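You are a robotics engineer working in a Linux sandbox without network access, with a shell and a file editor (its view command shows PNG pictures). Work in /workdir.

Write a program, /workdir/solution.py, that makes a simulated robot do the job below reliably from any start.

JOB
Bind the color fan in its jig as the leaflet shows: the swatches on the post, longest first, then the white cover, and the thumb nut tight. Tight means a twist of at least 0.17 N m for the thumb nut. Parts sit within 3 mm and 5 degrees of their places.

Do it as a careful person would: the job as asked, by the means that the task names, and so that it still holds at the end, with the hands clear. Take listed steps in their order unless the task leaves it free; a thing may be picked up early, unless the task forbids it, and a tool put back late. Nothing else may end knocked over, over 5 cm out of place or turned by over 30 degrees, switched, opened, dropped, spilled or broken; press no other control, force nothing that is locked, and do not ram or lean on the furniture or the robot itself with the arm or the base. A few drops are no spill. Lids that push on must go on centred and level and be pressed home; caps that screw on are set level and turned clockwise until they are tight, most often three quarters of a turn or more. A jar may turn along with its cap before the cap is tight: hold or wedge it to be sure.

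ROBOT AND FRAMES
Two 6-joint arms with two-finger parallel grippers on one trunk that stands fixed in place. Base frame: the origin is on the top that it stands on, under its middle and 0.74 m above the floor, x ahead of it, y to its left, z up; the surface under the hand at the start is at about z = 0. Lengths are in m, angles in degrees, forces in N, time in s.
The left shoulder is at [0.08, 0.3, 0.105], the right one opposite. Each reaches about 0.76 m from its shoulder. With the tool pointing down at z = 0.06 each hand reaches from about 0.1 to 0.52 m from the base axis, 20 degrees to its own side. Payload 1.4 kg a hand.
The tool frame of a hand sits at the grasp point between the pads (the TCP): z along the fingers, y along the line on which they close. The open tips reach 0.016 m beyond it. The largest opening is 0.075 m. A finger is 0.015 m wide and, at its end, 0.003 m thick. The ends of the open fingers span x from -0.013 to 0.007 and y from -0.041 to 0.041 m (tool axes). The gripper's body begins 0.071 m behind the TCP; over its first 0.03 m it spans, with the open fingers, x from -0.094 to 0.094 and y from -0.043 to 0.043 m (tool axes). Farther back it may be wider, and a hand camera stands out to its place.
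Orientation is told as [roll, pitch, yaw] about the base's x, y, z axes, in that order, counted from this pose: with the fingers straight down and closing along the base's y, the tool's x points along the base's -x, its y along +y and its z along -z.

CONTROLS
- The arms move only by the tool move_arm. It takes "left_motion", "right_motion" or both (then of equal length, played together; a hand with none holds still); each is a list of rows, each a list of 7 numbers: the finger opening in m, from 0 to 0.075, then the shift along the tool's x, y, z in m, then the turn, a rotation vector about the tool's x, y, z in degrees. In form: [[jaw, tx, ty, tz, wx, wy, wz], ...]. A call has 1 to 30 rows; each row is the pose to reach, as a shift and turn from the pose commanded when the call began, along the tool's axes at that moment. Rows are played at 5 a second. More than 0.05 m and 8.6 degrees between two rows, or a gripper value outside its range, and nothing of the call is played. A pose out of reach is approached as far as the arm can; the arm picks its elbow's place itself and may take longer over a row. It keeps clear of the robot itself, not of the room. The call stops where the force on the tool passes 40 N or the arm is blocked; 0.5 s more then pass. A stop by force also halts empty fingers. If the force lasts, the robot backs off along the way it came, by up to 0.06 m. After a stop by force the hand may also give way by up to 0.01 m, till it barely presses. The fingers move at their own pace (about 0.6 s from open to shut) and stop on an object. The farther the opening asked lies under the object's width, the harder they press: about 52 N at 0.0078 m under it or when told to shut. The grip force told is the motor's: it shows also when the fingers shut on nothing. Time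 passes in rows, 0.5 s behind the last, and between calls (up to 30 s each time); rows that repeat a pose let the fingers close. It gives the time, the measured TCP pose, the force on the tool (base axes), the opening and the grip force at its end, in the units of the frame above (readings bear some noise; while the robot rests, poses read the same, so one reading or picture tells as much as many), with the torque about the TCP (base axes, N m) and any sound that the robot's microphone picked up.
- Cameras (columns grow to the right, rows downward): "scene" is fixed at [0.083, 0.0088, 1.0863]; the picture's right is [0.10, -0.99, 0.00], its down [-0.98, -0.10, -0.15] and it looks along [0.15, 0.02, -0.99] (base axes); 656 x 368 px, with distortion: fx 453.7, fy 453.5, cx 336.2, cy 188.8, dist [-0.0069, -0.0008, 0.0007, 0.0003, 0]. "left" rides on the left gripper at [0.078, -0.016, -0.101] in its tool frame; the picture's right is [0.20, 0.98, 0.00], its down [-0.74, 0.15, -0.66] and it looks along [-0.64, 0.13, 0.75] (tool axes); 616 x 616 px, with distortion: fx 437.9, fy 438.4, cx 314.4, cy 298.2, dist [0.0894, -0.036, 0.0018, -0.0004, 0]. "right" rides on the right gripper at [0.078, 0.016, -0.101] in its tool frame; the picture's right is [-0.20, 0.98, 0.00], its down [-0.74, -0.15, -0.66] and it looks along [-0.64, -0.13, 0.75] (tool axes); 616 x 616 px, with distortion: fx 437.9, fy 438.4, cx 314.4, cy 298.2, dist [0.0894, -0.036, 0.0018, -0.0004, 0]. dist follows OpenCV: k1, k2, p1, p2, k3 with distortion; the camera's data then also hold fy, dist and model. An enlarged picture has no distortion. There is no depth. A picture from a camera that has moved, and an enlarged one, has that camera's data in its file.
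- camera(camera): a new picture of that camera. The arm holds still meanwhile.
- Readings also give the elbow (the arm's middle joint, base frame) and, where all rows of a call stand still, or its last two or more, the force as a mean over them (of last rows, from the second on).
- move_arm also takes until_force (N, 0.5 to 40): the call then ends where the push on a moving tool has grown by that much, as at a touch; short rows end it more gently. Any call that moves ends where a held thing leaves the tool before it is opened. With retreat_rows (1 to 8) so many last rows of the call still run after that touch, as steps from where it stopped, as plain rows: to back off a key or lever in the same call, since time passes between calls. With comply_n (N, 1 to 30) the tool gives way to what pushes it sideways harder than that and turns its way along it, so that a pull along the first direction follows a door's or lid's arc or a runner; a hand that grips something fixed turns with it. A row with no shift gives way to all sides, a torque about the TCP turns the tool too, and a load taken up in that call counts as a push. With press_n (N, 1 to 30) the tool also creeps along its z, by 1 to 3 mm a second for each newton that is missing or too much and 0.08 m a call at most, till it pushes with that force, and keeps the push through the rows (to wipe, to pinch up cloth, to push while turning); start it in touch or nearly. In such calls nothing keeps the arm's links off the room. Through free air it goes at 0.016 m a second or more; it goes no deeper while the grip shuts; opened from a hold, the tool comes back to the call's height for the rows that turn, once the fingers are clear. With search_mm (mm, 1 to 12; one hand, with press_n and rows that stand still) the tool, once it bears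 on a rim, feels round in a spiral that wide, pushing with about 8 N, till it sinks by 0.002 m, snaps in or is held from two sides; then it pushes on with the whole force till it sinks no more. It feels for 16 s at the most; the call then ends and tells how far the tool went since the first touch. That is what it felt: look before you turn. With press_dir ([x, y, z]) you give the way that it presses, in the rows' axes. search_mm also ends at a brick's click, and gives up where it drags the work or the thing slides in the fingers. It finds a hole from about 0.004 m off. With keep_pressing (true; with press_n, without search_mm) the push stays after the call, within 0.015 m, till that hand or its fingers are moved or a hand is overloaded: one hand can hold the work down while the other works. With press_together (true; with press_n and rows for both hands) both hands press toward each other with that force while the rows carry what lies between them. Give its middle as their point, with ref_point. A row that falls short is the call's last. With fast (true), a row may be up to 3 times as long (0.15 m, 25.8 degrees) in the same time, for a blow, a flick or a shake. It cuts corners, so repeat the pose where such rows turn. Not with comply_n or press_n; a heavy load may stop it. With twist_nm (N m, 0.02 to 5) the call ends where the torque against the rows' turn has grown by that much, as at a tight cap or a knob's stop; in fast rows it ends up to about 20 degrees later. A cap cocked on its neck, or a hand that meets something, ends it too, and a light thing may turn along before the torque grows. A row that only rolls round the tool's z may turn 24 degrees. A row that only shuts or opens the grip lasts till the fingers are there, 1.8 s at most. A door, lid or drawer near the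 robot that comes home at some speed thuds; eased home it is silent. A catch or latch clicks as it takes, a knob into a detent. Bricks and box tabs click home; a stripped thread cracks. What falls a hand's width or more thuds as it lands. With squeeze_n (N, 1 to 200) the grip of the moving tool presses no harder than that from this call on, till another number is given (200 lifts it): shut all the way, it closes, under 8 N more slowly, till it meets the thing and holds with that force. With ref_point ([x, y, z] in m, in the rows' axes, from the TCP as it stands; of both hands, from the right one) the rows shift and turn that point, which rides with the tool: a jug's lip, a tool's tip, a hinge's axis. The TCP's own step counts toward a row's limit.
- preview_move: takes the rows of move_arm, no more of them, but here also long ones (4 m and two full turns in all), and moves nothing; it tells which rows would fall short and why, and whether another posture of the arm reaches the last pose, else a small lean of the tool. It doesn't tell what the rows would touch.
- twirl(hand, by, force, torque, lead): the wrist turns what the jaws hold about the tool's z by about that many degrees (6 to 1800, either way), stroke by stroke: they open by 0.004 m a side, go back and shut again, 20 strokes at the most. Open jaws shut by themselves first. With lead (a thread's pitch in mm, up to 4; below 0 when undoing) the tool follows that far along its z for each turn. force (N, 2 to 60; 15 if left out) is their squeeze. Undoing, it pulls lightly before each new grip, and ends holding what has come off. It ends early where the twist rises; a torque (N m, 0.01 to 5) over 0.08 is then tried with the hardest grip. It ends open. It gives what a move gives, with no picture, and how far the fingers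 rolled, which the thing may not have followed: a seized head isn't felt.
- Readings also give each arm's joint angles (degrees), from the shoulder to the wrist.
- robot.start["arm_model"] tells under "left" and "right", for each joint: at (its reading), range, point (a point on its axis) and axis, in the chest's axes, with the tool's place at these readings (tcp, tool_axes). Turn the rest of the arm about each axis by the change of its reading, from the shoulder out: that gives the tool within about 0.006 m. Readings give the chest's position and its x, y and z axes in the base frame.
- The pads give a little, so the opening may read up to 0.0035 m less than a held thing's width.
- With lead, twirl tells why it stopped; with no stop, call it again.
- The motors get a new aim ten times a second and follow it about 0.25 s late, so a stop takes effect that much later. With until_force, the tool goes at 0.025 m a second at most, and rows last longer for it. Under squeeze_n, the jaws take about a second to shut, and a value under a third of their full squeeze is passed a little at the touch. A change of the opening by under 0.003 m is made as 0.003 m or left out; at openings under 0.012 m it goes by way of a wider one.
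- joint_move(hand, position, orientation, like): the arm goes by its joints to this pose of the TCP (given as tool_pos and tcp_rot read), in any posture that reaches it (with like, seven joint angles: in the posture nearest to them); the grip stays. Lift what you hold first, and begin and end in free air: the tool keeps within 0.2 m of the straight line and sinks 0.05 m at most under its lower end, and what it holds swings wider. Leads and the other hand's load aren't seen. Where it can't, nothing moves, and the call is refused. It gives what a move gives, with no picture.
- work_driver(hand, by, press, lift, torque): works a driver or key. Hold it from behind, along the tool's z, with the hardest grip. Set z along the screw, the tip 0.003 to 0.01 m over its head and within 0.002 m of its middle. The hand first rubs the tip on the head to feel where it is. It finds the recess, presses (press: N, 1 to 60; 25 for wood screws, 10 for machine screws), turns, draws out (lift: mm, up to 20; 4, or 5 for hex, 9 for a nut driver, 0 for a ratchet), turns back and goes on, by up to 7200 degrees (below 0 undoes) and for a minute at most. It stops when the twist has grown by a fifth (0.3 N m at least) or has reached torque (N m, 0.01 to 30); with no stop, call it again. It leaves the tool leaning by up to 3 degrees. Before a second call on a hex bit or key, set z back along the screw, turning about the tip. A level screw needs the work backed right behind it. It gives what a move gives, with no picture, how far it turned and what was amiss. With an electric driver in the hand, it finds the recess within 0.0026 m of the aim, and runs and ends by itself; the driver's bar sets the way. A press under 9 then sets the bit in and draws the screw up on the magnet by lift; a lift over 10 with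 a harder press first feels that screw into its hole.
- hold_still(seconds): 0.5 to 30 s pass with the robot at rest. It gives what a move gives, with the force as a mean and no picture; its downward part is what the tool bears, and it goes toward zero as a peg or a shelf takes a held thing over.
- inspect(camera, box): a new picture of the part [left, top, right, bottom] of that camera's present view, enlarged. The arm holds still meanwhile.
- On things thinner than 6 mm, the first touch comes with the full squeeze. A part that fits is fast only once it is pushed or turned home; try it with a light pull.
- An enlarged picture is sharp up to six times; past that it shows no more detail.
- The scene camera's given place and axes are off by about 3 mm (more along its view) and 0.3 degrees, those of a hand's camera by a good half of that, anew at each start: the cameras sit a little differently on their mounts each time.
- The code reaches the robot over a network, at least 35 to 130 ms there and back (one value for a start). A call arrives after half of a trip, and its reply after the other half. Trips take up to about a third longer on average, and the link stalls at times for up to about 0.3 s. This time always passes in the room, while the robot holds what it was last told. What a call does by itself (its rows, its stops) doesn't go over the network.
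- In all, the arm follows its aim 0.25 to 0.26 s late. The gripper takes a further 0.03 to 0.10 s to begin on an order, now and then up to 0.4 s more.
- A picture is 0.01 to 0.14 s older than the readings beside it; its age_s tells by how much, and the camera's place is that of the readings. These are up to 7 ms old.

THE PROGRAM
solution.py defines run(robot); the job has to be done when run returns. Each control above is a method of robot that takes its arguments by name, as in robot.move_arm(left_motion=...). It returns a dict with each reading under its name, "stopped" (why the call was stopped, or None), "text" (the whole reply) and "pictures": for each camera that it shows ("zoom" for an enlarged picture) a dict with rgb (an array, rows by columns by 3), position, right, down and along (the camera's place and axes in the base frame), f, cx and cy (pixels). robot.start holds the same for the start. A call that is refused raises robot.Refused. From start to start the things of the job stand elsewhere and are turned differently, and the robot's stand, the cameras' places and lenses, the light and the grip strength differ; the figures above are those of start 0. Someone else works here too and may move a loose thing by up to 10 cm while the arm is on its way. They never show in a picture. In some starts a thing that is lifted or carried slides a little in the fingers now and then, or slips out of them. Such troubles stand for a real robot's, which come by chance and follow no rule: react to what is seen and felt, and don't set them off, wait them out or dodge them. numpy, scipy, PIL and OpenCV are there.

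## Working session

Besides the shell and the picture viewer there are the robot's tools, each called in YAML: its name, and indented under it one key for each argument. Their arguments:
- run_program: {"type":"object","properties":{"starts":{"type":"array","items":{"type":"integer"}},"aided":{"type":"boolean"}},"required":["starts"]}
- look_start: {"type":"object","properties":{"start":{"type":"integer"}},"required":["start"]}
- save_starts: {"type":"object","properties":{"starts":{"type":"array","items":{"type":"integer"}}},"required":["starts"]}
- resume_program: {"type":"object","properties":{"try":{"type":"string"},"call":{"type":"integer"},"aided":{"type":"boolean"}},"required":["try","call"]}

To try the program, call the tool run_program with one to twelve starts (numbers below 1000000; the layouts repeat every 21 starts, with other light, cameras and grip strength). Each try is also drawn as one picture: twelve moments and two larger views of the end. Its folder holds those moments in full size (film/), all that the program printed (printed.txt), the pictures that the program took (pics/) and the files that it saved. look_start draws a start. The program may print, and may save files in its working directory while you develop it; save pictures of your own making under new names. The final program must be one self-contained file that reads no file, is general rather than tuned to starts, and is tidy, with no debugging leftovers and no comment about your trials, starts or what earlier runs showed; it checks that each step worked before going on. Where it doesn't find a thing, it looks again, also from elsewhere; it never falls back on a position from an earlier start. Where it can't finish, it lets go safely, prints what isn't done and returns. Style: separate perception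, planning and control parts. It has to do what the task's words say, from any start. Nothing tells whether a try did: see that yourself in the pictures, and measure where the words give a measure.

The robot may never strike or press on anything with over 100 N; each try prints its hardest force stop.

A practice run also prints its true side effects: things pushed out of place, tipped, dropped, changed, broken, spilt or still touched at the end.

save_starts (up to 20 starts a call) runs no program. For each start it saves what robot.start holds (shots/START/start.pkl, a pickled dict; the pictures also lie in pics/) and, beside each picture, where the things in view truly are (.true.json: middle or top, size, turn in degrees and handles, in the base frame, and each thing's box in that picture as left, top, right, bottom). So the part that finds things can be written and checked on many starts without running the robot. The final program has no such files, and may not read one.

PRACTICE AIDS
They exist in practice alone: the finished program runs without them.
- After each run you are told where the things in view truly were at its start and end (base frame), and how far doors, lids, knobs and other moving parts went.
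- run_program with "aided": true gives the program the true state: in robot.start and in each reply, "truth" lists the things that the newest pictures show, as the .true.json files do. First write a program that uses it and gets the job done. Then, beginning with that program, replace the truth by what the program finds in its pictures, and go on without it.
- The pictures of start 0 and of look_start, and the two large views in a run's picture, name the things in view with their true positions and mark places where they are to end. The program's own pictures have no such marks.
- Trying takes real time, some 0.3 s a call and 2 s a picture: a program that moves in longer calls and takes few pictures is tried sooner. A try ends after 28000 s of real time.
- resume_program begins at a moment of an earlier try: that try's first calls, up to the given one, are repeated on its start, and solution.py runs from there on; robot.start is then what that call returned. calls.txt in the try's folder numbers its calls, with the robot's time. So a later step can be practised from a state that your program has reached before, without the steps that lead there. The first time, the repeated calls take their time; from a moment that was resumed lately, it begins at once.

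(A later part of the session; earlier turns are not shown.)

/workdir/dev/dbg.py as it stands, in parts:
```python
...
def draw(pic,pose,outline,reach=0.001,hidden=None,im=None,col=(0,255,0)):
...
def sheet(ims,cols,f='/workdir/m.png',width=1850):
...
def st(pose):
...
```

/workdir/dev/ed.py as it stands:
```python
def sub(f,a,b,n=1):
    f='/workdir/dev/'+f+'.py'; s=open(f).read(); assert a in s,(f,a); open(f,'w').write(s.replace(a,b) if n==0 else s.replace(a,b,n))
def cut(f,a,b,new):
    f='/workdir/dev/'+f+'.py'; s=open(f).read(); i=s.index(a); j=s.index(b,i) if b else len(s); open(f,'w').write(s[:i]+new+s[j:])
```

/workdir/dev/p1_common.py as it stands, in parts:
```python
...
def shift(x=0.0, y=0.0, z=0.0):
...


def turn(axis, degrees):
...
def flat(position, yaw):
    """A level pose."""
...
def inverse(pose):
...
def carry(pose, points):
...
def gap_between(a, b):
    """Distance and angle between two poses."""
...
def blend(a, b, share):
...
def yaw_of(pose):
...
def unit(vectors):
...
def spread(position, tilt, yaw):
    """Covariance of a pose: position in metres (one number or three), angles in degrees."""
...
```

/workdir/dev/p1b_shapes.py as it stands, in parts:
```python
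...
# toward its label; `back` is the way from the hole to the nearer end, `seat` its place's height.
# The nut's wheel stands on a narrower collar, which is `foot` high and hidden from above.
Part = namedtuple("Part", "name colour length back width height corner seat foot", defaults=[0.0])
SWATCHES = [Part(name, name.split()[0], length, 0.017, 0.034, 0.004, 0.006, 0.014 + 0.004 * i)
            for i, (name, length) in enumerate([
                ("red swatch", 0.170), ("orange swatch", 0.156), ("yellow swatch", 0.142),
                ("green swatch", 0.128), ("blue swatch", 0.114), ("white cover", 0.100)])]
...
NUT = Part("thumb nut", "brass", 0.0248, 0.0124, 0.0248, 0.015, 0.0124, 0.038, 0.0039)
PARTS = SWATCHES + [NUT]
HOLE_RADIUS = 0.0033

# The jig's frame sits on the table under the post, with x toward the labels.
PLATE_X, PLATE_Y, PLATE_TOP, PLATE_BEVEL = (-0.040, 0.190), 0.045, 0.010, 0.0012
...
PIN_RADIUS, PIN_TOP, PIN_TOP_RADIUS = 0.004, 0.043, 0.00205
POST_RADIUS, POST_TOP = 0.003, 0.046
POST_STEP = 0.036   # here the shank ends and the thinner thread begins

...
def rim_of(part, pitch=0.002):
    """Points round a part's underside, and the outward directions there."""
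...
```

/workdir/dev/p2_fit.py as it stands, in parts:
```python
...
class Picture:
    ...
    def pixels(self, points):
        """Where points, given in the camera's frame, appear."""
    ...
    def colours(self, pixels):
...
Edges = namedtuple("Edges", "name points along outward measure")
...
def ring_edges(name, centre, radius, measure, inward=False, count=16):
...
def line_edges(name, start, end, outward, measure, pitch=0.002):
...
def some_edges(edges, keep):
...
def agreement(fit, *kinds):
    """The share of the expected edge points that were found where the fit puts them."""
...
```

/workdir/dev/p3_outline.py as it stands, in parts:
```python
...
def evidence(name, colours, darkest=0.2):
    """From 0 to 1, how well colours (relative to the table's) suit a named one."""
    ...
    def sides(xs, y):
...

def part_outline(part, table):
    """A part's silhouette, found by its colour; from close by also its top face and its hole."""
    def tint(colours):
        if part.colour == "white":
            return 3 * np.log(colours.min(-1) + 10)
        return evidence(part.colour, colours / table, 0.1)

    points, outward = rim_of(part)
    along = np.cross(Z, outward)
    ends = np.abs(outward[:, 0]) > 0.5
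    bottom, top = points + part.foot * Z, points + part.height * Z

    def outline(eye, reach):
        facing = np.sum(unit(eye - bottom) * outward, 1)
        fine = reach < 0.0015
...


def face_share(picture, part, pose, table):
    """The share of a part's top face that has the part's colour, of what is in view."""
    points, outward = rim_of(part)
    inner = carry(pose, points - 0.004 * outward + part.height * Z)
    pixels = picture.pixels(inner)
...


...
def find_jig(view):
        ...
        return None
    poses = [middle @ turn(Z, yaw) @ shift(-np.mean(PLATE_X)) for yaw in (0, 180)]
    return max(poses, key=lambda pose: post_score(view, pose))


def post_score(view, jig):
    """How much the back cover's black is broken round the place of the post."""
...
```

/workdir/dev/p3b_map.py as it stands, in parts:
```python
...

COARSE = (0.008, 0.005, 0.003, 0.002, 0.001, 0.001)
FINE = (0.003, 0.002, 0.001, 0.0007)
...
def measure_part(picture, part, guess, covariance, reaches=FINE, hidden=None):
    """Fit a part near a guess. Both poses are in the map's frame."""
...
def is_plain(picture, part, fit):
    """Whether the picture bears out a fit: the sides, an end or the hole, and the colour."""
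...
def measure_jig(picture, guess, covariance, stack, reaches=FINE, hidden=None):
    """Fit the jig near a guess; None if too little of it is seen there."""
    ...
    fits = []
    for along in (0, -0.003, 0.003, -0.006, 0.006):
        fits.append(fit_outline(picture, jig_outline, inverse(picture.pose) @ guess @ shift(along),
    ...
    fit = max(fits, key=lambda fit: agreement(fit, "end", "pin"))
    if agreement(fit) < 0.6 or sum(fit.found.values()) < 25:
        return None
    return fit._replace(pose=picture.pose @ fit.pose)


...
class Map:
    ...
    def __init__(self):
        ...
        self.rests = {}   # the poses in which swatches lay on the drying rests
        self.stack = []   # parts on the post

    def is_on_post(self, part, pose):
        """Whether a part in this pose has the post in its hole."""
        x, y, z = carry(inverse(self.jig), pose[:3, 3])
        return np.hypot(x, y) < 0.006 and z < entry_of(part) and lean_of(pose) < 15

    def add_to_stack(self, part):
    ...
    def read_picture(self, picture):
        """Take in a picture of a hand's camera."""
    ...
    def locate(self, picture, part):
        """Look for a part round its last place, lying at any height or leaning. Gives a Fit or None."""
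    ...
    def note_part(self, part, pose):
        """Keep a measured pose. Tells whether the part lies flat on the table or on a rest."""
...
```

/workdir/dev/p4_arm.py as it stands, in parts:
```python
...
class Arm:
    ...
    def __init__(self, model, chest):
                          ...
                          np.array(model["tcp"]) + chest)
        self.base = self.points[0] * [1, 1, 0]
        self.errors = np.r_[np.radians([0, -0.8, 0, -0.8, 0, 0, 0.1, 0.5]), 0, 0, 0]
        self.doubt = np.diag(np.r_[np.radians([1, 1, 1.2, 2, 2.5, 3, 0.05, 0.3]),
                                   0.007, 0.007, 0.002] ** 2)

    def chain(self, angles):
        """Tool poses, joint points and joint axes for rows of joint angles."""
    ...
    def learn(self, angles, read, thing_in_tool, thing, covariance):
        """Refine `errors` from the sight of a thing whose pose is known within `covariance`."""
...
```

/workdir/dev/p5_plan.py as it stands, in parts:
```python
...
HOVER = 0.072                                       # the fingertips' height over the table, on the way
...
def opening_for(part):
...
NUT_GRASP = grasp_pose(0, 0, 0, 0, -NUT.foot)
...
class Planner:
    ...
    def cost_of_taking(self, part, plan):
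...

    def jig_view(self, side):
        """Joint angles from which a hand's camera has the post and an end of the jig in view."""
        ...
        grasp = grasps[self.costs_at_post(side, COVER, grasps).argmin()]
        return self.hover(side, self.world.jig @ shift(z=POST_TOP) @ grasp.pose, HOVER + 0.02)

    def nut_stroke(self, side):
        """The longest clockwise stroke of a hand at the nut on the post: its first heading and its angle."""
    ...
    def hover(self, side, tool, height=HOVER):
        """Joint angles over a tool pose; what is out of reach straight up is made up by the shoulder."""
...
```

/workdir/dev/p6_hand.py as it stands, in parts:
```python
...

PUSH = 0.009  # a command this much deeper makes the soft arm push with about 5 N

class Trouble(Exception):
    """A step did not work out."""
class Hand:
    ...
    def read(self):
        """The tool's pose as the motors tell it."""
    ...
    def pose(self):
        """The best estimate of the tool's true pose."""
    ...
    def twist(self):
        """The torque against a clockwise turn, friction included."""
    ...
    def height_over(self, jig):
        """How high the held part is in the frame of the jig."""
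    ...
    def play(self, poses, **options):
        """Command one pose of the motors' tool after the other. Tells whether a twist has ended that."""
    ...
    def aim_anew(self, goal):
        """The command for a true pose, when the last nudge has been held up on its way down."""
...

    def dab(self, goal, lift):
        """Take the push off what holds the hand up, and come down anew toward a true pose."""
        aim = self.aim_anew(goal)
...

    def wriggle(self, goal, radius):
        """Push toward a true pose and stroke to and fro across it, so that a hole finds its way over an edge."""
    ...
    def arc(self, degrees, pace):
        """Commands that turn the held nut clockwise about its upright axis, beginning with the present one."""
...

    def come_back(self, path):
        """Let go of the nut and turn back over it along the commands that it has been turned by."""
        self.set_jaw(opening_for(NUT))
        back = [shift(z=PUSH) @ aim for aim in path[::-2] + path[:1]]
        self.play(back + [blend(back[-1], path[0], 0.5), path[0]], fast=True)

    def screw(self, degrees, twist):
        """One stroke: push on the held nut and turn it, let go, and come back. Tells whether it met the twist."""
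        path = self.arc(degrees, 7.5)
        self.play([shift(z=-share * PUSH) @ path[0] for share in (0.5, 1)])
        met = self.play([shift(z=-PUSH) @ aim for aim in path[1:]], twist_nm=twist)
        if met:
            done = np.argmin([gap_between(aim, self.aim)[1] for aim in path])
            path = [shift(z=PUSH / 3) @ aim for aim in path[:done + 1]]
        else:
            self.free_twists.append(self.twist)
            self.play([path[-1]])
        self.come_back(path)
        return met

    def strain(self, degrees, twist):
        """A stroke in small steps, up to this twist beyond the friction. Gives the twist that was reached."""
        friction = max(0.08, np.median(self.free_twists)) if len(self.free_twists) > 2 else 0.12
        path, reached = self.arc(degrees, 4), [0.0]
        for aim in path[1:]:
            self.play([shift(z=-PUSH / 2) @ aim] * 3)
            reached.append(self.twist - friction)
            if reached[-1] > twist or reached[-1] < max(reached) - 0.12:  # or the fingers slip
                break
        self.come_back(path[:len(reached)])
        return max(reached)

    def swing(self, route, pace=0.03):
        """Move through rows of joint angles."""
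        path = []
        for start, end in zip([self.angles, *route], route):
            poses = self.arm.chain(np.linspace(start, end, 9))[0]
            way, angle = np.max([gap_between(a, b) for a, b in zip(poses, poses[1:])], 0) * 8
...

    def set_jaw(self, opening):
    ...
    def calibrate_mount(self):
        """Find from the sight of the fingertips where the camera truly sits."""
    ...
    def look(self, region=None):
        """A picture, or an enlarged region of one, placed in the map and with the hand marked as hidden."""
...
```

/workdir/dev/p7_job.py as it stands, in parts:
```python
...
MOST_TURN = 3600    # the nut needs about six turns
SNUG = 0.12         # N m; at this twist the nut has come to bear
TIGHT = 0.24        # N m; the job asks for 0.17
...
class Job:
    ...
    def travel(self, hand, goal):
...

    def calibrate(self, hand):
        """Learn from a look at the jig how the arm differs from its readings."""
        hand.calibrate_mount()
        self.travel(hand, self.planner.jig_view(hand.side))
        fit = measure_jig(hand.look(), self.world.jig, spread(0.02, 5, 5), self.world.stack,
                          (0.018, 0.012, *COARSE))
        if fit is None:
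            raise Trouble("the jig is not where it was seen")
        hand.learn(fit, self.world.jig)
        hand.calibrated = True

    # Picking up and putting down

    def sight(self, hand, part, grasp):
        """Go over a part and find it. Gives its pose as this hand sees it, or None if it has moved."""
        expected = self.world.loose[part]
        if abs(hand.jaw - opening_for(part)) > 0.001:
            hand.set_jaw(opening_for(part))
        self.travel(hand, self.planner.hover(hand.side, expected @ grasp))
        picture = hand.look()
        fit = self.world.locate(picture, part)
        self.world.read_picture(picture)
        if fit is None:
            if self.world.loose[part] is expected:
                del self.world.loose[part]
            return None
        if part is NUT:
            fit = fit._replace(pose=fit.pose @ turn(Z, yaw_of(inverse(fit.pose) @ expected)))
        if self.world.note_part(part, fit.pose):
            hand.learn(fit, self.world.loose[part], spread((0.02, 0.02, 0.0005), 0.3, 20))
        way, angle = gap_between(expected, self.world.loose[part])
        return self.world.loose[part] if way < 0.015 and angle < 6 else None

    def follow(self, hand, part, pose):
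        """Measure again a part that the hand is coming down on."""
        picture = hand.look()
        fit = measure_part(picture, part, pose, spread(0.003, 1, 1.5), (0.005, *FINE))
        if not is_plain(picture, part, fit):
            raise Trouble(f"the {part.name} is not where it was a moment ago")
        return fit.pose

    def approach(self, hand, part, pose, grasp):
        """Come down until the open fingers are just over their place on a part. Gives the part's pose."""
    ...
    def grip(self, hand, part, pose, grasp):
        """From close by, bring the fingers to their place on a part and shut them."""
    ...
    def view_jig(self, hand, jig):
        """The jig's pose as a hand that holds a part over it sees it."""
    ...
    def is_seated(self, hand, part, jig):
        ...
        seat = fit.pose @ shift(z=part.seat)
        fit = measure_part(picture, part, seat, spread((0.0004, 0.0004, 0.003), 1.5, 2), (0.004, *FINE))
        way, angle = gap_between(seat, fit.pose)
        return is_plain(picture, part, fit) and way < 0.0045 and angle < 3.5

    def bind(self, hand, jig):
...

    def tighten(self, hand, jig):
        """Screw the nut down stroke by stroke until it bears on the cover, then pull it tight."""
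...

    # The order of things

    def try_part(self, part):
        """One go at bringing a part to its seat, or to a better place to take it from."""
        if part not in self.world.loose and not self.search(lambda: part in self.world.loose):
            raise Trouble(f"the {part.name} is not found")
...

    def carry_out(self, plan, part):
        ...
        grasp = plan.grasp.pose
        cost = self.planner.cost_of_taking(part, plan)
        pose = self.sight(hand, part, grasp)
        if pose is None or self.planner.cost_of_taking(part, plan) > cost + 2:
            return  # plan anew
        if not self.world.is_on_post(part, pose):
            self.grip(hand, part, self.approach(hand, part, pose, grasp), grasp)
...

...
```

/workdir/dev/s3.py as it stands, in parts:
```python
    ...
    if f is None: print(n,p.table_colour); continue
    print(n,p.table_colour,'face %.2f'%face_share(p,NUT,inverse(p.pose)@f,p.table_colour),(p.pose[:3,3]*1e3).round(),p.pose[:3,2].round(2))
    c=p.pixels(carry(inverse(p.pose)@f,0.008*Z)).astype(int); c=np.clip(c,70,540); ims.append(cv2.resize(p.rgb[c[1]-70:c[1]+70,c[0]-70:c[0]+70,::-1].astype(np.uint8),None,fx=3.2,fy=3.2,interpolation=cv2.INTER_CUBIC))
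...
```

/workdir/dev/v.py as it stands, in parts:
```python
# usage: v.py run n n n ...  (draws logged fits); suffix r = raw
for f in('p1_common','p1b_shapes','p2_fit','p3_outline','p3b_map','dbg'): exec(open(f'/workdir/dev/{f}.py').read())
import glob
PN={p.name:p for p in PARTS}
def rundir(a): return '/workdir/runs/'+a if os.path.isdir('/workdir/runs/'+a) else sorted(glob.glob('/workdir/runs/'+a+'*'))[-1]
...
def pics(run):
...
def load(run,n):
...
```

View /workdir/m.png

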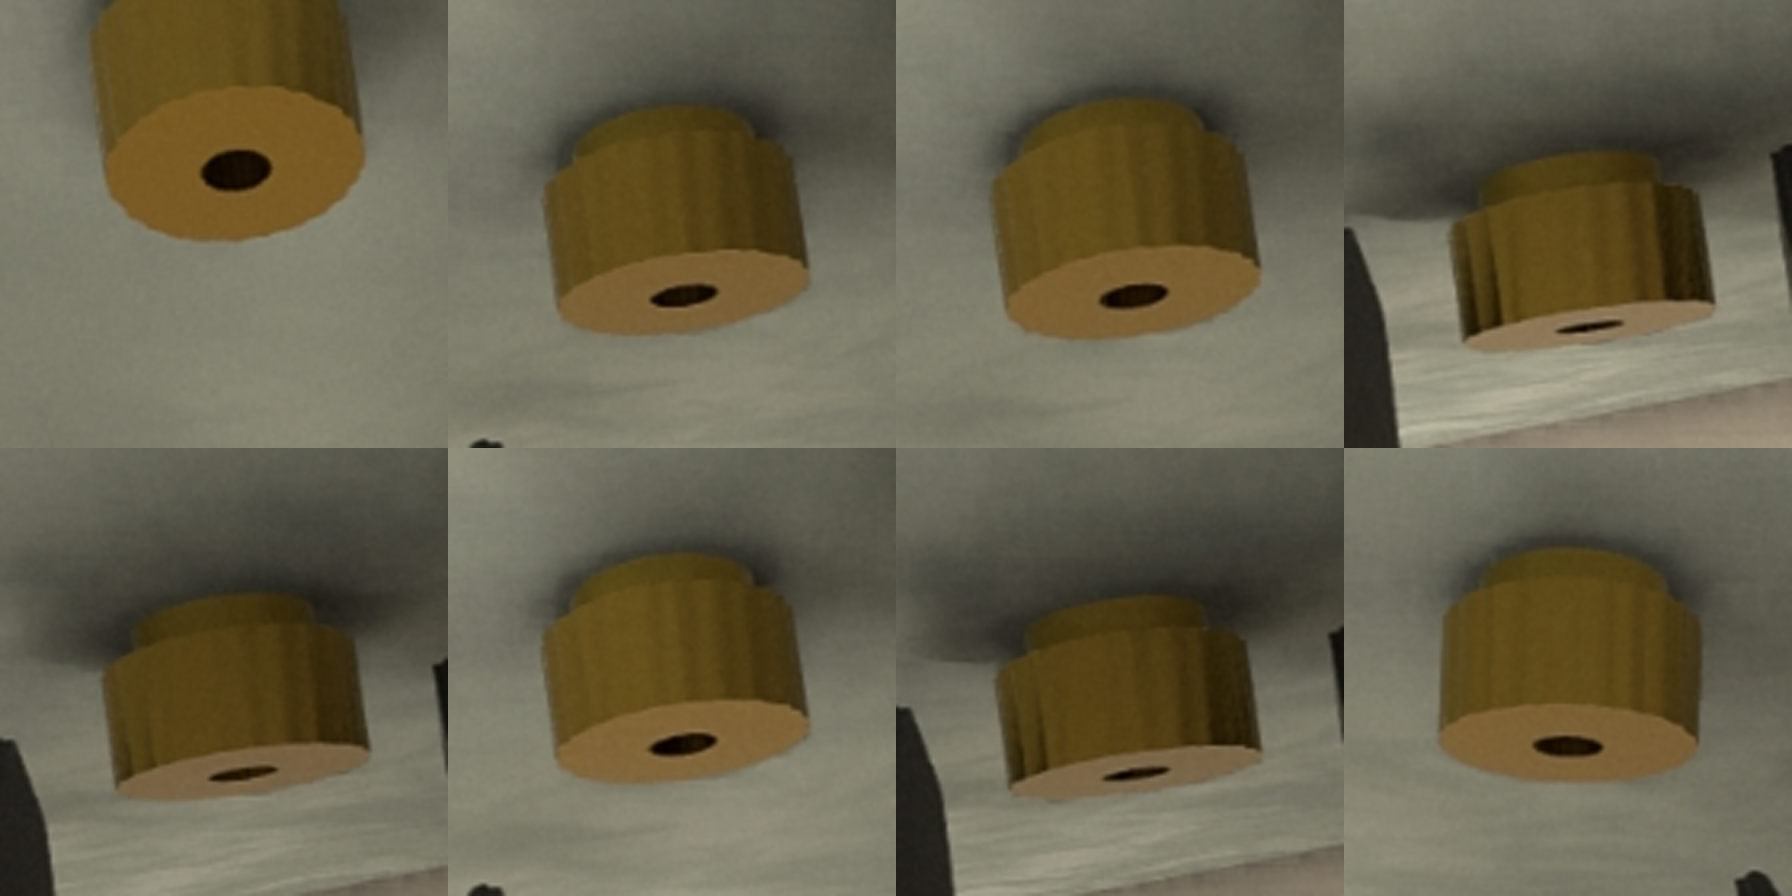

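```bash
cd /workdir; mkdir -p dev/bak23; cp dev/p*.py dev/bak23/
python - <<'E'
exec(open('/workdir/dev/ed.py').read())
sub('p1b_shapes','HOLE_RADIUS = 0.0033\n','HOLE_RADIUS, COLLAR_RADIUS = 0.0033, 0.0092\n')
sub('p1b_shapes',"which is `foot` high and hidden from above.","which is `foot` high.")
cut('p3_outline','def part_outline(part, table):','def face_share','''def nut_silhouette(rim, eye, fine):
    """The wheel's rim, the collar under it and the wheel's upright sides.

    From a low angle the top face looks pale, so that the colour does not tell its edge.
    """
    def misses_axis_by(points, low, high):
        shares = (np.linspace(low, high, 8)[:, None, None] - points[:, 2:]) / (eye[2] - points[:, 2:])
        return np.linalg.norm((points + shares * (eye - points))[..., :2], axis=2).min(0)

    collar = ring_edges("side", 0 * Z, COLLAR_RADIUS, rim.measure, count=36)
    in_view = (collar.outward @ eye > 0) & (misses_axis_by(collar.points, NUT.foot, NUT.height) > NUT.corner)
    is_border = np.where(rim.points[:, 2] > NUT.height / 2, fine or unit(eye)[2] > 0.45,
                         misses_axis_by(rim.points, 0, NUT.foot) > COLLAR_RADIUS)
    across = NUT.corner * unit(np.cross(Z, eye))
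    return [some_edges(rim, is_border), some_edges(collar, in_view)] + [
        line_edges("side", at + NUT.foot * Z, at + NUT.height * Z, unit(at), rim.measure) for at in (across, -across)]


def part_outline(part, table):
    """A part's silhouette, found by its colour; from close by also its top face and its hole."""
    def tint(colours):
        if part.colour == "white":
            return 3 * np.log(colours.min(-1) + 10)
        return evidence(part.colour, colours / table, 0.1)

    points, outward = rim_of(part)
    along = np.cross(Z, outward)
    ends = np.abs(outward[:, 0]) > 0.5
    bottom, top = points + part.foot * Z, points + part.height * Z

    def outline(eye, reach):
        facing = np.sum(unit(eye - bottom) * outward, 1)
        fine = reach < 0.0015
        rim = Edges("side", np.where(facing[:, None] > 0, bottom, top), along, outward,
                    contrast if fine else tint)
        if part is NUT:
            edges = nut_silhouette(rim, eye, fine)
        else:
            edges = [some_edges(rim, ~ends), some_edges(rim, ends)._replace(name="end")]
        if fine:
            brink = Edges("brink", top, along, outward, contrast)
            edges += [some_edges(brink, facing * (part.height - part.foot) > 0.002),
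                      ring_edges("hole", part.height * Z, HOLE_RADIUS, contrast, True, 24)]
        return edges
    return outline


''')
sub('p3_outline','''def face_share(picture, part, pose, table):
    """The share of a part's top face that has the part's colour, of what is in view."""
    points, outward = rim_of(part)
    inner = carry(pose, points - 0.004 * outward + part.height * Z)''','''def colour_share(picture, part, pose, table):
    """The share of a part that has the part's colour, of what is in view."""
    points, outward = rim_of(part)
    inner = carry(pose, points - 0.004 * outward + (part.foot + part.height) / 2 * Z)''')
sub('p3b_map','face_share','colour_share')
sub('p3b_map','''    for along in (0, -0.003, 0.003, -0.006, 0.006):''','''    for along in reaches[0] * np.array([0, -1, 1, -2, 2]):''')
sub('p3b_map','''    if agreement(fit) < 0.6 or sum(fit.found.values()) < 25:
        return None''','''    ends = sum(fit.expected.get(kind, 0) for kind in ("end", "pin"))
    if agreement(fit) < 0.6 or sum(fit.found.values()) < 25 or (ends > 15 and agreement(fit, "end", "pin") < 0.5):
        return None''')
E
cat > dev/s4.py <<'E'
exec(open('/workdir/dev/v.py').read().split("if __name__")[0])
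def fs(f): return '%.2f '%agreement(f)+' '.join('%s %d/%d'%(k[:2],f.found[k],f.expected[k]) for k in f.found)
p,e=load(rundir('023_start14'),35); S=pickle.load(open(rundir('023_start14')+'/states.pkl','rb')); jig=S[min(S)]['world']['jig']
f=measure_jig(p,jig,spread(0.02,5,5),SWATCHES[:2],(0.018,0.012,*COARSE)); print(fs(f),st(inverse(jig)@f.pose))
ims=[draw(p,inverse(p.pose)@f.pose,jig_outline)]
run=rundir('023_start5'); rng=np.random.default_rng(0)
for n in (77,78,80,81,84,86,89,91,94,99,102,105):
    p,e=load(run,n); nut=flat((0.707,-0.208,0),0); o=[]
    for k in range(6):
        g=shift(*rng.normal(0,0.0015,3))@nut; f=measure_part(p,NUT,g,spread(0.003,1,1.5),(0.005,*FINE)); o.append('%s%d'%((f.pose[:3,3]*1e3).round(1),is_plain(p,NUT,f)))
    print(n,fs(f),'col %.2f'%colour_share(p,NUT,inverse(p.pose)@f.pose,p.table_colour),*o)
    im=draw(p,inverse(p.pose)@f.pose,part_outline(NUT,p.table_colour)); c=np.clip(p.pixels(carry(inverse(p.pose)@f.pose,0.008*Z)).astype(int),70,540)
    if len(ims)<8: ims.append(cv2.resize(im[c[1]-70:c[1]+70,c[0]-70:c[0]+70],(616,616),interpolation=cv2.INTER_CUBIC))
sheet(ims,4)
E
python dev/s4.py
```

```text
1.00 en 121/121 pi 32/32 po 26/26 si 146/146 [ 19.75  -1.84   2.71 | -0.51 -4.15  3.07]
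77 0.97 br 19/22 ho 24/24 si 47/47 col 0.97 [ 707.1 -208.7   -0.3]1 [ 707.1 -208.7   -0.3]1 [ 707.4 -208.7   -0.4]1 [ 707.  -208.7   -0.2]1 [ 707.  -208.7   -0.2]1 [ 707.1 -208.7   -0.2]1
78 0.97 br 21/23 ho 24/24 si 69/70 col 0.91 [ 707.4 -208.1   -0.2]1 [ 707.4 -208.1   -0.2]1 [ 707.4 -208.1   -0.2]1 [ 707.3 -208.1   -0.2]1 [ 707.3 -208.1   -0.2]1 [ 707.4 -208.1   -0.2]1
80 0.99 br 21/22 ho 24/24 si 70/70 col 0.97 [ 707.4 -207.9   -0.8]1 [ 707.5 -207.9   -0.8]1 [ 707.6 -207.9   -0.8]1 [ 707.4 -207.9   -0.8]1 [ 707.6 -207.9   -0.9]1 [ 707.4 -207.9   -0.8]1
81 0.96 br 24/24 ho 23/24 si 66/70 col 1.00 [ 706.1 -206.4   -0.4]1 [ 706.2 -206.3   -0.4]1 [ 706.1 -206.4   -0.4]1 [ 706.1 -206.3   -0.4]1 [ 706.3 -206.3   -0.4]1 [ 706.  -206.4   -0.3]1
84 0.97 br 22/23 ho 24/24 si 68/70 col 1.00 [ 706.  -206.    -0.4]1 [ 705.9 -206.    -0.4]1 [ 706.  -206.    -0.4]1 [ 706.  -206.    -0.4]1 [ 705.9 -206.    -0.4]1 [ 706.  -206.    -0.4]1
86 0.97 br 21/23 ho 24/24 si 69/70 col 0.90 [ 707.2 -208.     0.6]1 [ 707.1 -208.     0.7]1 [ 707.2 -208.     0.6]1 [ 707.1 -208.     0.7]1 [ 707.1 -208.     0.7]1 [ 707.1 -208.     0.7]1
89 0.97 br 23/24 ho 24/24 si 67/70 col 1.00 [ 706.6 -208.3   -0.5]1 [ 706.8 -208.3   -0.6]1 [ 706.8 -208.3   -0.6]1 [ 706.8 -208.3   -0.6]1 [ 706.8 -208.2   -0.6]1 [ 706.6 -208.3   -0.5]1
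91 0.97 br 22/23 ho 24/24 si 67/70 col 0.89 [ 706.5 -207.4   -1. ]1 [ 706.5 -207.4   -1. ]1 [ 706.6 -207.3   -1. ]1 [ 706.6 -207.3   -1. ]1 [ 706.5 -207.4   -1. ]1 [ 706.6 -207.3   -1. ]1
94 0.97 br 22/23 ho 24/24 si 68/70 col 1.00 [ 705.6 -205.5   -1.2]1 [ 705.5 -205.6   -1.2]1 [ 705.6 -205.6   -1.2]1 [ 705.5 -205.6   -1.2]1 [ 705.6 -205.5   -1.2]1 [ 705.4 -205.6   -1.1]1
99 0.97 br 22/23 ho 24/24 si 68/70 col 1.00 [ 706.1 -205.1    0.6]1 [ 706.2 -205.1    0.5]1 [ 706.3 -205.     0.5]1 [ 706.2 -205.1    0.5]1 [ 706.2 -205.1    0.5]1 [ 706.2 -205.1    0.5]1
102 0.97 br 22/23 ho 24/24 si 68/70 col 1.00 [ 705.9 -207.9   -0.2]1 [ 705.9 -207.9   -0.2]1 [ 705.8 -207.9   -0.2]1 [ 705.9 -207.9   -0.2]1 [ 706.  -207.9   -0.2]1 [ 706.  -207.9   -0.3]1
105 0.97 br 22/23 ho 24/24 si 68/70 col 0.89 [ 706.5 -208.    -0.7]1 [ 706.5 -208.    -0.7]1 [ 706.6 -208.    -0.7]1 [ 706.5 -208.    -0.7]1 [ 706.6 -207.9   -0.7]1 [ 706.6 -208.    -0.7]1
```

View /workdir/m.png

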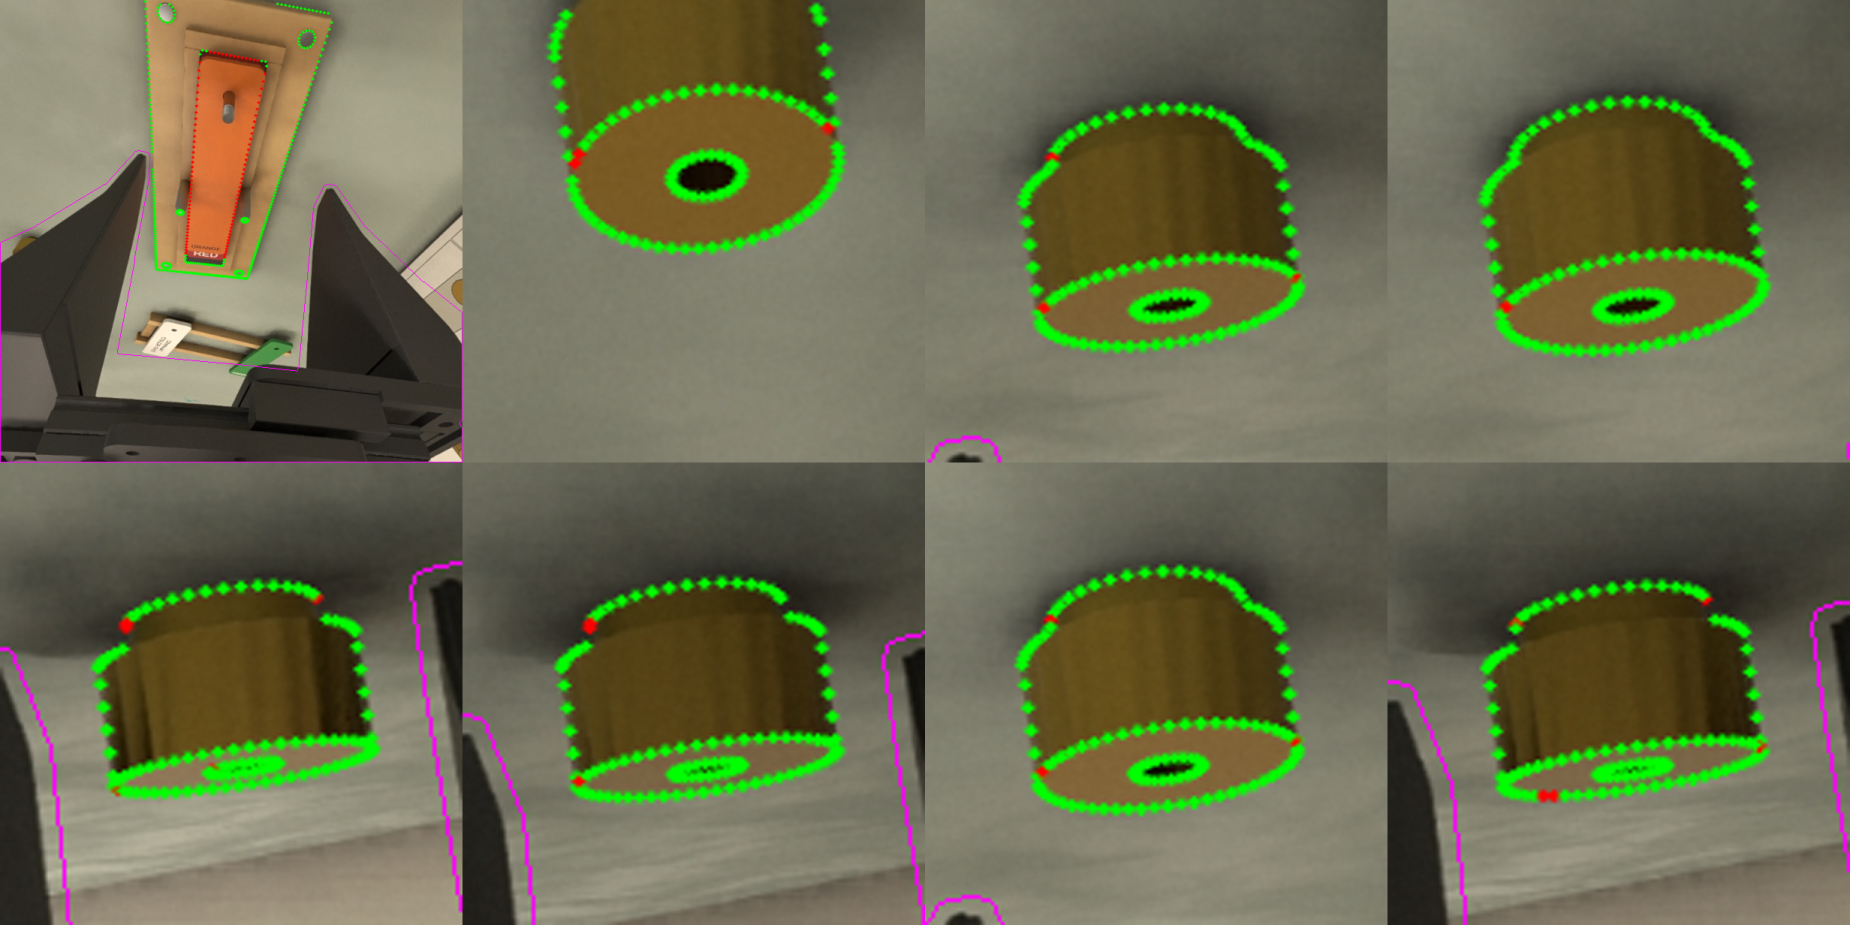

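```bash
cd /workdir; python - <<'E'
exec(open('/workdir/dev/ed.py').read())
sub('p3_outline','''            edges += [some_edges(brink, facing * (part.height - part.foot) > 0.002),
                      ring_edges("hole", part.height * Z, HOLE_RADIUS, contrast, True, 24)]
''','''            edges.append(some_edges(brink, facing * (part.height - part.foot) > 0.002))
            if unit(eye - part.height * Z)[2] > 0.08:
                edges.append(ring_edges("hole", part.height * Z, HOLE_RADIUS, contrast, True, 24))
''')
E
cat > dev/s5.py <<'E'
exec(open('/workdir/dev/v.py').read().split("if __name__")[0])
from multiprocessing import Pool
def fs(f): return '%.2f '%agreement(f)+' '.join('%s %d/%d'%(k[:2],f.found[k],f.expected[k]) for k in f.found)
def one(name):
    run='/workdir/runs/'+name; out=[]; rng=np.random.default_rng(0)
    for n,e in enumerate(pics(run)):
        if e['region'] is not None: continue
        for k,pose in dict(e['fits']).items():
            if k=='jig': continue
            p,_=load(run,n); part=PN[k]; f=measure_part(p,part,shift(*rng.normal(0,0.001,3))@pose,spread(0.003,1,1.5),(0.005,*FINE))
            out.append((k,name,n,bool(is_plain(p,part,f)),gap_between(pose,f.pose)[0]*1e3,agreement(f),colour_share(p,part,inverse(p.pose)@f.pose,p.table_colour),fs(f)))
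    return out
names=[os.path.basename(d) for d in sorted(glob.glob('/workdir/runs/02[23]_*'))]
with Pool(2) as P: R=sum(P.map(one,names),[])
for part in PARTS:
    r=[x for x in R if x[0]==part.name]; print(part.name,len(r),'moved pct',np.percentile([x[4] for x in r],[50,90,99]).round(2),'agree',np.percentile([x[5] for x in r],[0,1,10]).round(2),'colour',np.percentile([x[6] for x in r],[0,1,10]).round(2))
    for x in r:
        if not x[3]: print('   ',x[1],x[2],'%.1f col %.2f'%(x[4],x[6]),x[7])
E
time python dev/s5.py
```

```text
red swatch 173 moved pct [0.04 0.28 3.04] agree [0.82 0.85 0.89] colour [0.93 0.93 0.95]
orange swatch 184 moved pct [0.04 0.23 1.51] agree [0.82 0.86 0.92] colour [0.65 0.85 0.98]
yellow swatch 174 moved pct [0.05 0.24 0.76] agree [0.83 0.9  0.94] colour [0.95 0.97 1.  ]
green swatch 182 moved pct [0.04 0.17 2.29] agree [0.67 0.77 0.9 ] colour [0.85 0.87 0.88]
blue swatch 148 moved pct [0.01 0.09 0.6 ] agree [0.7  0.78 0.93] colour [0.89 0.89 0.9 ]
white cover 168 moved pct [0.02 0.08 0.33] agree [0.59 0.79 0.93] colour [0.95 0.96 0.98]
    022_start2 70 0.8 col 1.00 0.59 en 17/39 ho 5/24 si 41/44
thumb nut 463 moved pct [0.06 0.18 3.18] agree [0.29 0.83 0.9 ] colour [0.38 0.9  1.  ]
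    023_start1 129 2.6 col 0.38 0.35 br 9/19 ho 11/24 si 17/63
    023_start1 140 4.3 col 0.61 0.29 br 6/19 ho 4/18 si 17/57
real	0m32.810s
user	0m59.303s
sys	0m0.880s
```

```bash
cd /workdir; python - <<'E'
exec(open('/workdir/dev/ed.py').read())
# --- hand
sub('p6_hand','PUSH = 0.009  # a command this much deeper makes the soft arm push with about 5 N','PUSH = 0.012  # a command this much deeper makes the soft arm push with about 6 N')
cut('p6_hand','    def come_back(self, path):','    def swing(','''    def come_back(self, path):
        """Let go of the nut and turn back over it along the commands that it has been turned by.

        Some of the push has to stay until then, or the hand may lift the fan out of its pocket.
        """
        self.set_jaw(opening_for(NUT))
        back = [shift(z=PUSH) @ aim for aim in path[::-2] + path[:1]]
        self.play(back + [blend(back[-1], path[0], 0.5), path[0]], fast=True)

    def screw(self, degrees, twist):
        """One stroke: push on the held nut and turn it, let go, and come back. Tells whether it met the twist."""
        path = self.arc(degrees, 7.5)
        self.play([shift(z=-share * PUSH) @ path[0] for share in (0.5, 1)])
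        met = self.play([shift(z=-PUSH) @ aim for aim in path[1:]], twist_nm=twist)
        if met:
            done = np.argmin([gap_between(aim, self.aim)[1] for aim in path])
            path = [shift(z=PUSH / 4) @ aim for aim in path[:done + 1]]
        else:
            self.free_twists.append(self.twist)
            self.play([shift(z=PUSH / 2) @ self.aim])
        self.come_back(path)
        return met

    def strain(self, degrees, twist):
        """A stroke in small steps, up to this twist beyond the friction. Gives the twist that was reached."""
        friction = max(0.08, np.median(self.free_twists)) if len(self.free_twists) > 2 else 0.12
        path, reached = self.arc(degrees, 4), [0.0]
        for aim in path[1:]:
            self.play([shift(z=-PUSH) @ aim] * 3)
            reached.append(self.twist - friction)
            if reached[-1] > twist or reached[-1] < max(reached) - 0.12:  # or the fingers slip
                break
        self.play([shift(z=PUSH / 2) @ self.aim])
        self.come_back(path[:len(reached)])
        return max(reached)

''')
# --- arm
sub('p4_arm','''        self.base = self.points[0] * [1, 1, 0]
        self.errors =''','''        self.base = self.points[0] * [1, 1, 0]
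        self.forget()

    def forget(self):
        """Go back to what is known of such an arm before it has been watched."""
        self.errors =''')
# --- map
sub('p3b_map','''        self.stack = []   # parts on the post
''','''        self.stack = []   # parts on the post
        self.nut_height = POST_TOP  # the least that the nut has had on the post

    @property
    def nut_is_threaded(self):
        return self.nut_height < NUT.seat + 0.004
''')
sub('p3b_map','''        x, y, z = carry(inverse(self.jig), pose[:3, 3])
        return np.hypot(x, y) < 0.006 and''','''        if part is NUT and self.nut_is_threaded:
            return True
        x, y, z = carry(inverse(self.jig), pose[:3, 3])
        return np.hypot(x, y) < 0.006 and''')
sub('p3_outline','''    poses = [middle @ turn(Z, yaw) @ shift(-np.mean(PLATE_X)) for yaw in (0, 180)]
    return max(poses, key=lambda pose: post_score(view, pose))
''','''    jig = middle @ shift(-np.mean(PLATE_X))
    return max(jig, jig @ END_FOR_END, key=lambda pose: post_score(view, pose))
''')
sub('p1b_shapes','''POST_RADIUS, POST_TOP = 0.003, 0.046
''','''END_FOR_END = flat((sum(PLATE_X), 0, 0), 180)
POST_RADIUS, POST_TOP = 0.003, 0.046
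''')
# --- planner
sub('p5_plan','''    def jig_view(self, side):''','''    def jig_view(self, side, height):''')
sub('p5_plan','''@ grasp.pose, HOVER + 0.02)''','''@ grasp.pose, height)''')
# --- job
cut('p7_job','    def calibrate(self, hand):','    def follow(','''    def calibrate(self, hand):
        """Learn from a look at the jig how the arm differs from its readings."""
        world = self.world
        hand.arm.forget()
        hand.calibrate_mount()
        for height in HOVER + np.array([0.02, 0.06, 0.0]):
            self.travel(hand, self.planner.jig_view(hand.side, height))
            picture = hand.look()
            fit, other_way = (measure_jig(picture, jig, spread(0.02, 5, 5), world.stack, ROUGH)
                              for jig in (world.jig, world.jig @ END_FOR_END))
            if fit and agreement(fit, "end") > 0.7 and agreement(fit, "pin") > 0.3:
                hand.learn(fit, world.jig)
                hand.calibrated = True
                return
            if other_way and agreement(other_way, "end", "pin") > 0.8 and not world.stack:
                world.jig = world.jig @ END_FOR_END
                break
        raise Trouble("the jig does not lie as it was seen")

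    # Picking up and putting down

    def sight(self, hand, part, grasp):
        """Go over a part and find it anew. Tells whether it lies about where it was expected."""
        expected = self.world.loose[part]
        if abs(hand.jaw - opening_for(part)) > 0.001:
            hand.set_jaw(opening_for(part))
        self.travel(hand, self.planner.hover(hand.side, expected @ grasp @ shift(z=-0.04), HOVER, 0.0))
        picture = hand.look()
        fit = self.world.locate(picture, part)
        self.world.read_picture(picture)
        if fit is None:
            if self.world.loose[part] is expected:
                del self.world.loose[part]
            raise Trouble(f"the {part.name} is not where it was seen")
        if part is NUT:
            fit = fit._replace(pose=fit.pose @ turn(Z, yaw_of(inverse(fit.pose) @ expected)))
        if self.world.note_part(part, fit.pose):
            hand.learn(fit, self.world.loose[part], spread((0.02, 0.02, 0.0005), 0.3, 20))
        way, angle = gap_between(expected, self.world.loose[part])
        return way < 0.015 and angle < 6

    def get_over(self, hand, part, plan):
        """Bring the open hand over a part, going after it if it has moved. Gives its pose as this hand sees it."""
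        cost = self.planner.cost_of_taking(part, plan)
        on_post = self.world.is_on_post(part, self.world.loose[part])
        for _ in range(3):
            is_there = self.sight(hand, part, plan.grasp.pose)
            pose = self.world.loose[part]
            if self.planner.cost_of_taking(part, plan) > cost + 2 or self.world.is_on_post(part, pose) != on_post:
                break
            if is_there:
                return pose
        raise Trouble(f"the {part.name} has to be taken in another way")

''')
sub('p3b_map','''COARSE = (''','''ROUGH = (0.018, 0.012, 0.008, 0.005, 0.003, 0.002, 0.001, 0.001)
COARSE = (''')
sub('p7_job','''                return fit.pose
        raise Trouble("the jig is not seen under the hand")''','''                return fit.pose
        hand.calibrated = False
        raise Trouble("the jig is not seen under the hand")''')
sub('p7_job','''        fit = measure_part(picture, part, seat, spread((0.0004, 0.0004, 0.003), 1.5, 2), (0.004, *FINE))
        way, angle = gap_between(seat, fit.pose)
        return is_plain(picture, part, fit) and way < 0.0045 and angle < 3.5
''','''        play, tolerance = (0.003, 0.0022) if part is NUT else (0.0004, 0.0045)
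        fit = measure_part(picture, part, seat, spread((play, play, 0.003), 1.5, 2), (0.004, *FINE))
        way, angle = gap_between(seat, fit.pose)
        return is_plain(picture, part, fit) and way < tolerance and angle < 3.5
''')
cut('p7_job','    def tighten(self, hand, jig):','    # The order of things','''    def settle_fan(self, hand, jig):
        """With the nut in hand, work the fan back into its pocket if it has ridden up. Gives the jig's pose."""
        for radius in (0.002, 0.003, 0.004, 0.002, 0.003, 0.004):
            jig = self.view_jig(hand, jig)
            nut = (hand.pose @ hand.held)[:3, 3]
            x, y, z = carry(inverse(jig), nut)
            if np.hypot(x, y) < 0.002 and z < self.world.nut_height + 0.002:
                self.world.nut_height = min(self.world.nut_height, z)
                return jig
            place = shift(*(carry(jig, (x / 4, y / 4, z - 0.006)) - nut)) @ hand.pose
            hand.dab(place, 0.008)
            hand.wriggle(shift(z=-0.006) @ hand.pose, radius)
            hand.ease()
        raise Trouble("the fan does not lie in its pocket")

    def tighten(self, hand, jig):
        """Screw the nut down stroke by stroke until it bears on the cover, then pull it tight."""
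        first, angle = self.planner.nut_stroke(hand.side)
        hand.ease()
        snug = False
        for _ in range(MOST_TURN // angle):
            jig = self.settle_fan(hand, jig)
            nut = self.world.loose[NUT] = flat((hand.pose @ hand.held)[:3, 3], yaw_of(jig) + first)
            if not snug or hand.height_over(jig) > NUT.seat + 0.002:
                snug = hand.screw(angle, SNUG)
            elif hand.strain(min(angle, 120), TIGHT + 0.08) > TIGHT:
                return
            else:
                snug = False
            self.grip(hand, NUT, nut, NUT_GRASP)
        raise Trouble("the thumb nut does not get tight")

''')
sub('p6_hand','''    def dab(self, goal, lift):''','''    def ease(self):
        """Take the push off what holds the hand up."""
        self.play([self.aim_anew(self.pose)])

    def dab(self, goal, lift):''')
sub('p6_hand','"""Take the push off what holds the hand up, and come down anew toward a true pose."""','"""Lift the hand a little off what holds it up, and come down anew toward a true pose."""')
sub('p7_job','''        if part not in self.world.loose and not self.search''','''        if part is NUT and self.world.nut_is_threaded:
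            self.world.loose[NUT] = self.world.jig @ shift(z=self.world.nut_height)
        if part not in self.world.loose and not self.search''')
sub('p7_job','''        cost = self.planner.cost_of_taking(part, plan)
        pose = self.sight(hand, part, grasp)
        if pose is None or self.planner.cost_of_taking(part, plan) > cost + 2:
            return  # plan anew
''','''        pose = self.get_over(hand, part, plan)
''')
E
grep -n "def hover" -A12 dev/p5_plan.py; grep -n "hover(" dev/p*.py
```

```text
271:    def hover(self, side, tool, height=HOVER):
272-        """Joint angles over a tool pose; what is out of reach straight up is made up by the shoulder."""
273-        arm = self.arms[side]
274-        rise = max(height - carry(tool, TIP * Z)[2], 0.01)
275-        shares = np.linspace(1, 0, 6)
276-        angles, room = arm.solve([shift(z=share * rise) @ tool for share in shares])
277-        room = np.minimum(room, (np.degrees(angles[:, 2]) - STRETCHED) / 6)
278-        best = np.argmax(np.minimum(room, 2) + 1e-3 * shares)
279-        angles[best, 1] -= (1 - shares[best]) * rise / np.hypot(*(tool[:2, 3] - arm.base[:2]))
280-        return angles[best]
281-
282-    def route(self, side, start, goal, spheres, without=None):
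283-        """Joint angles to pass through on the shortest clear way by higher postures. None if there is none."""
dev/p5_plan.py:256:        return self.hover(side, self.world.jig @ shift(z=POST_TOP) @ grasp.pose, height)
dev/p5_plan.py:271:    def hover(self, side, tool, height=HOVER):
dev/p7_job.py:60:            hand.swing([self.planner.hover(hand.side, hand.pose)], 0.01)
dev/p7_job.py:117:        self.travel(hand, self.planner.hover(hand.side, expected @ grasp @ shift(z=-0.04), HOVER, 0.0))
dev/p7_job.py:201:        self.travel(hand, self.planner.hover(hand.side, goal))
dev/p7_job.py:231:        self.travel(hand, self.planner.hover(hand.side, jig @ tip @ inverse(hand.held)))
```

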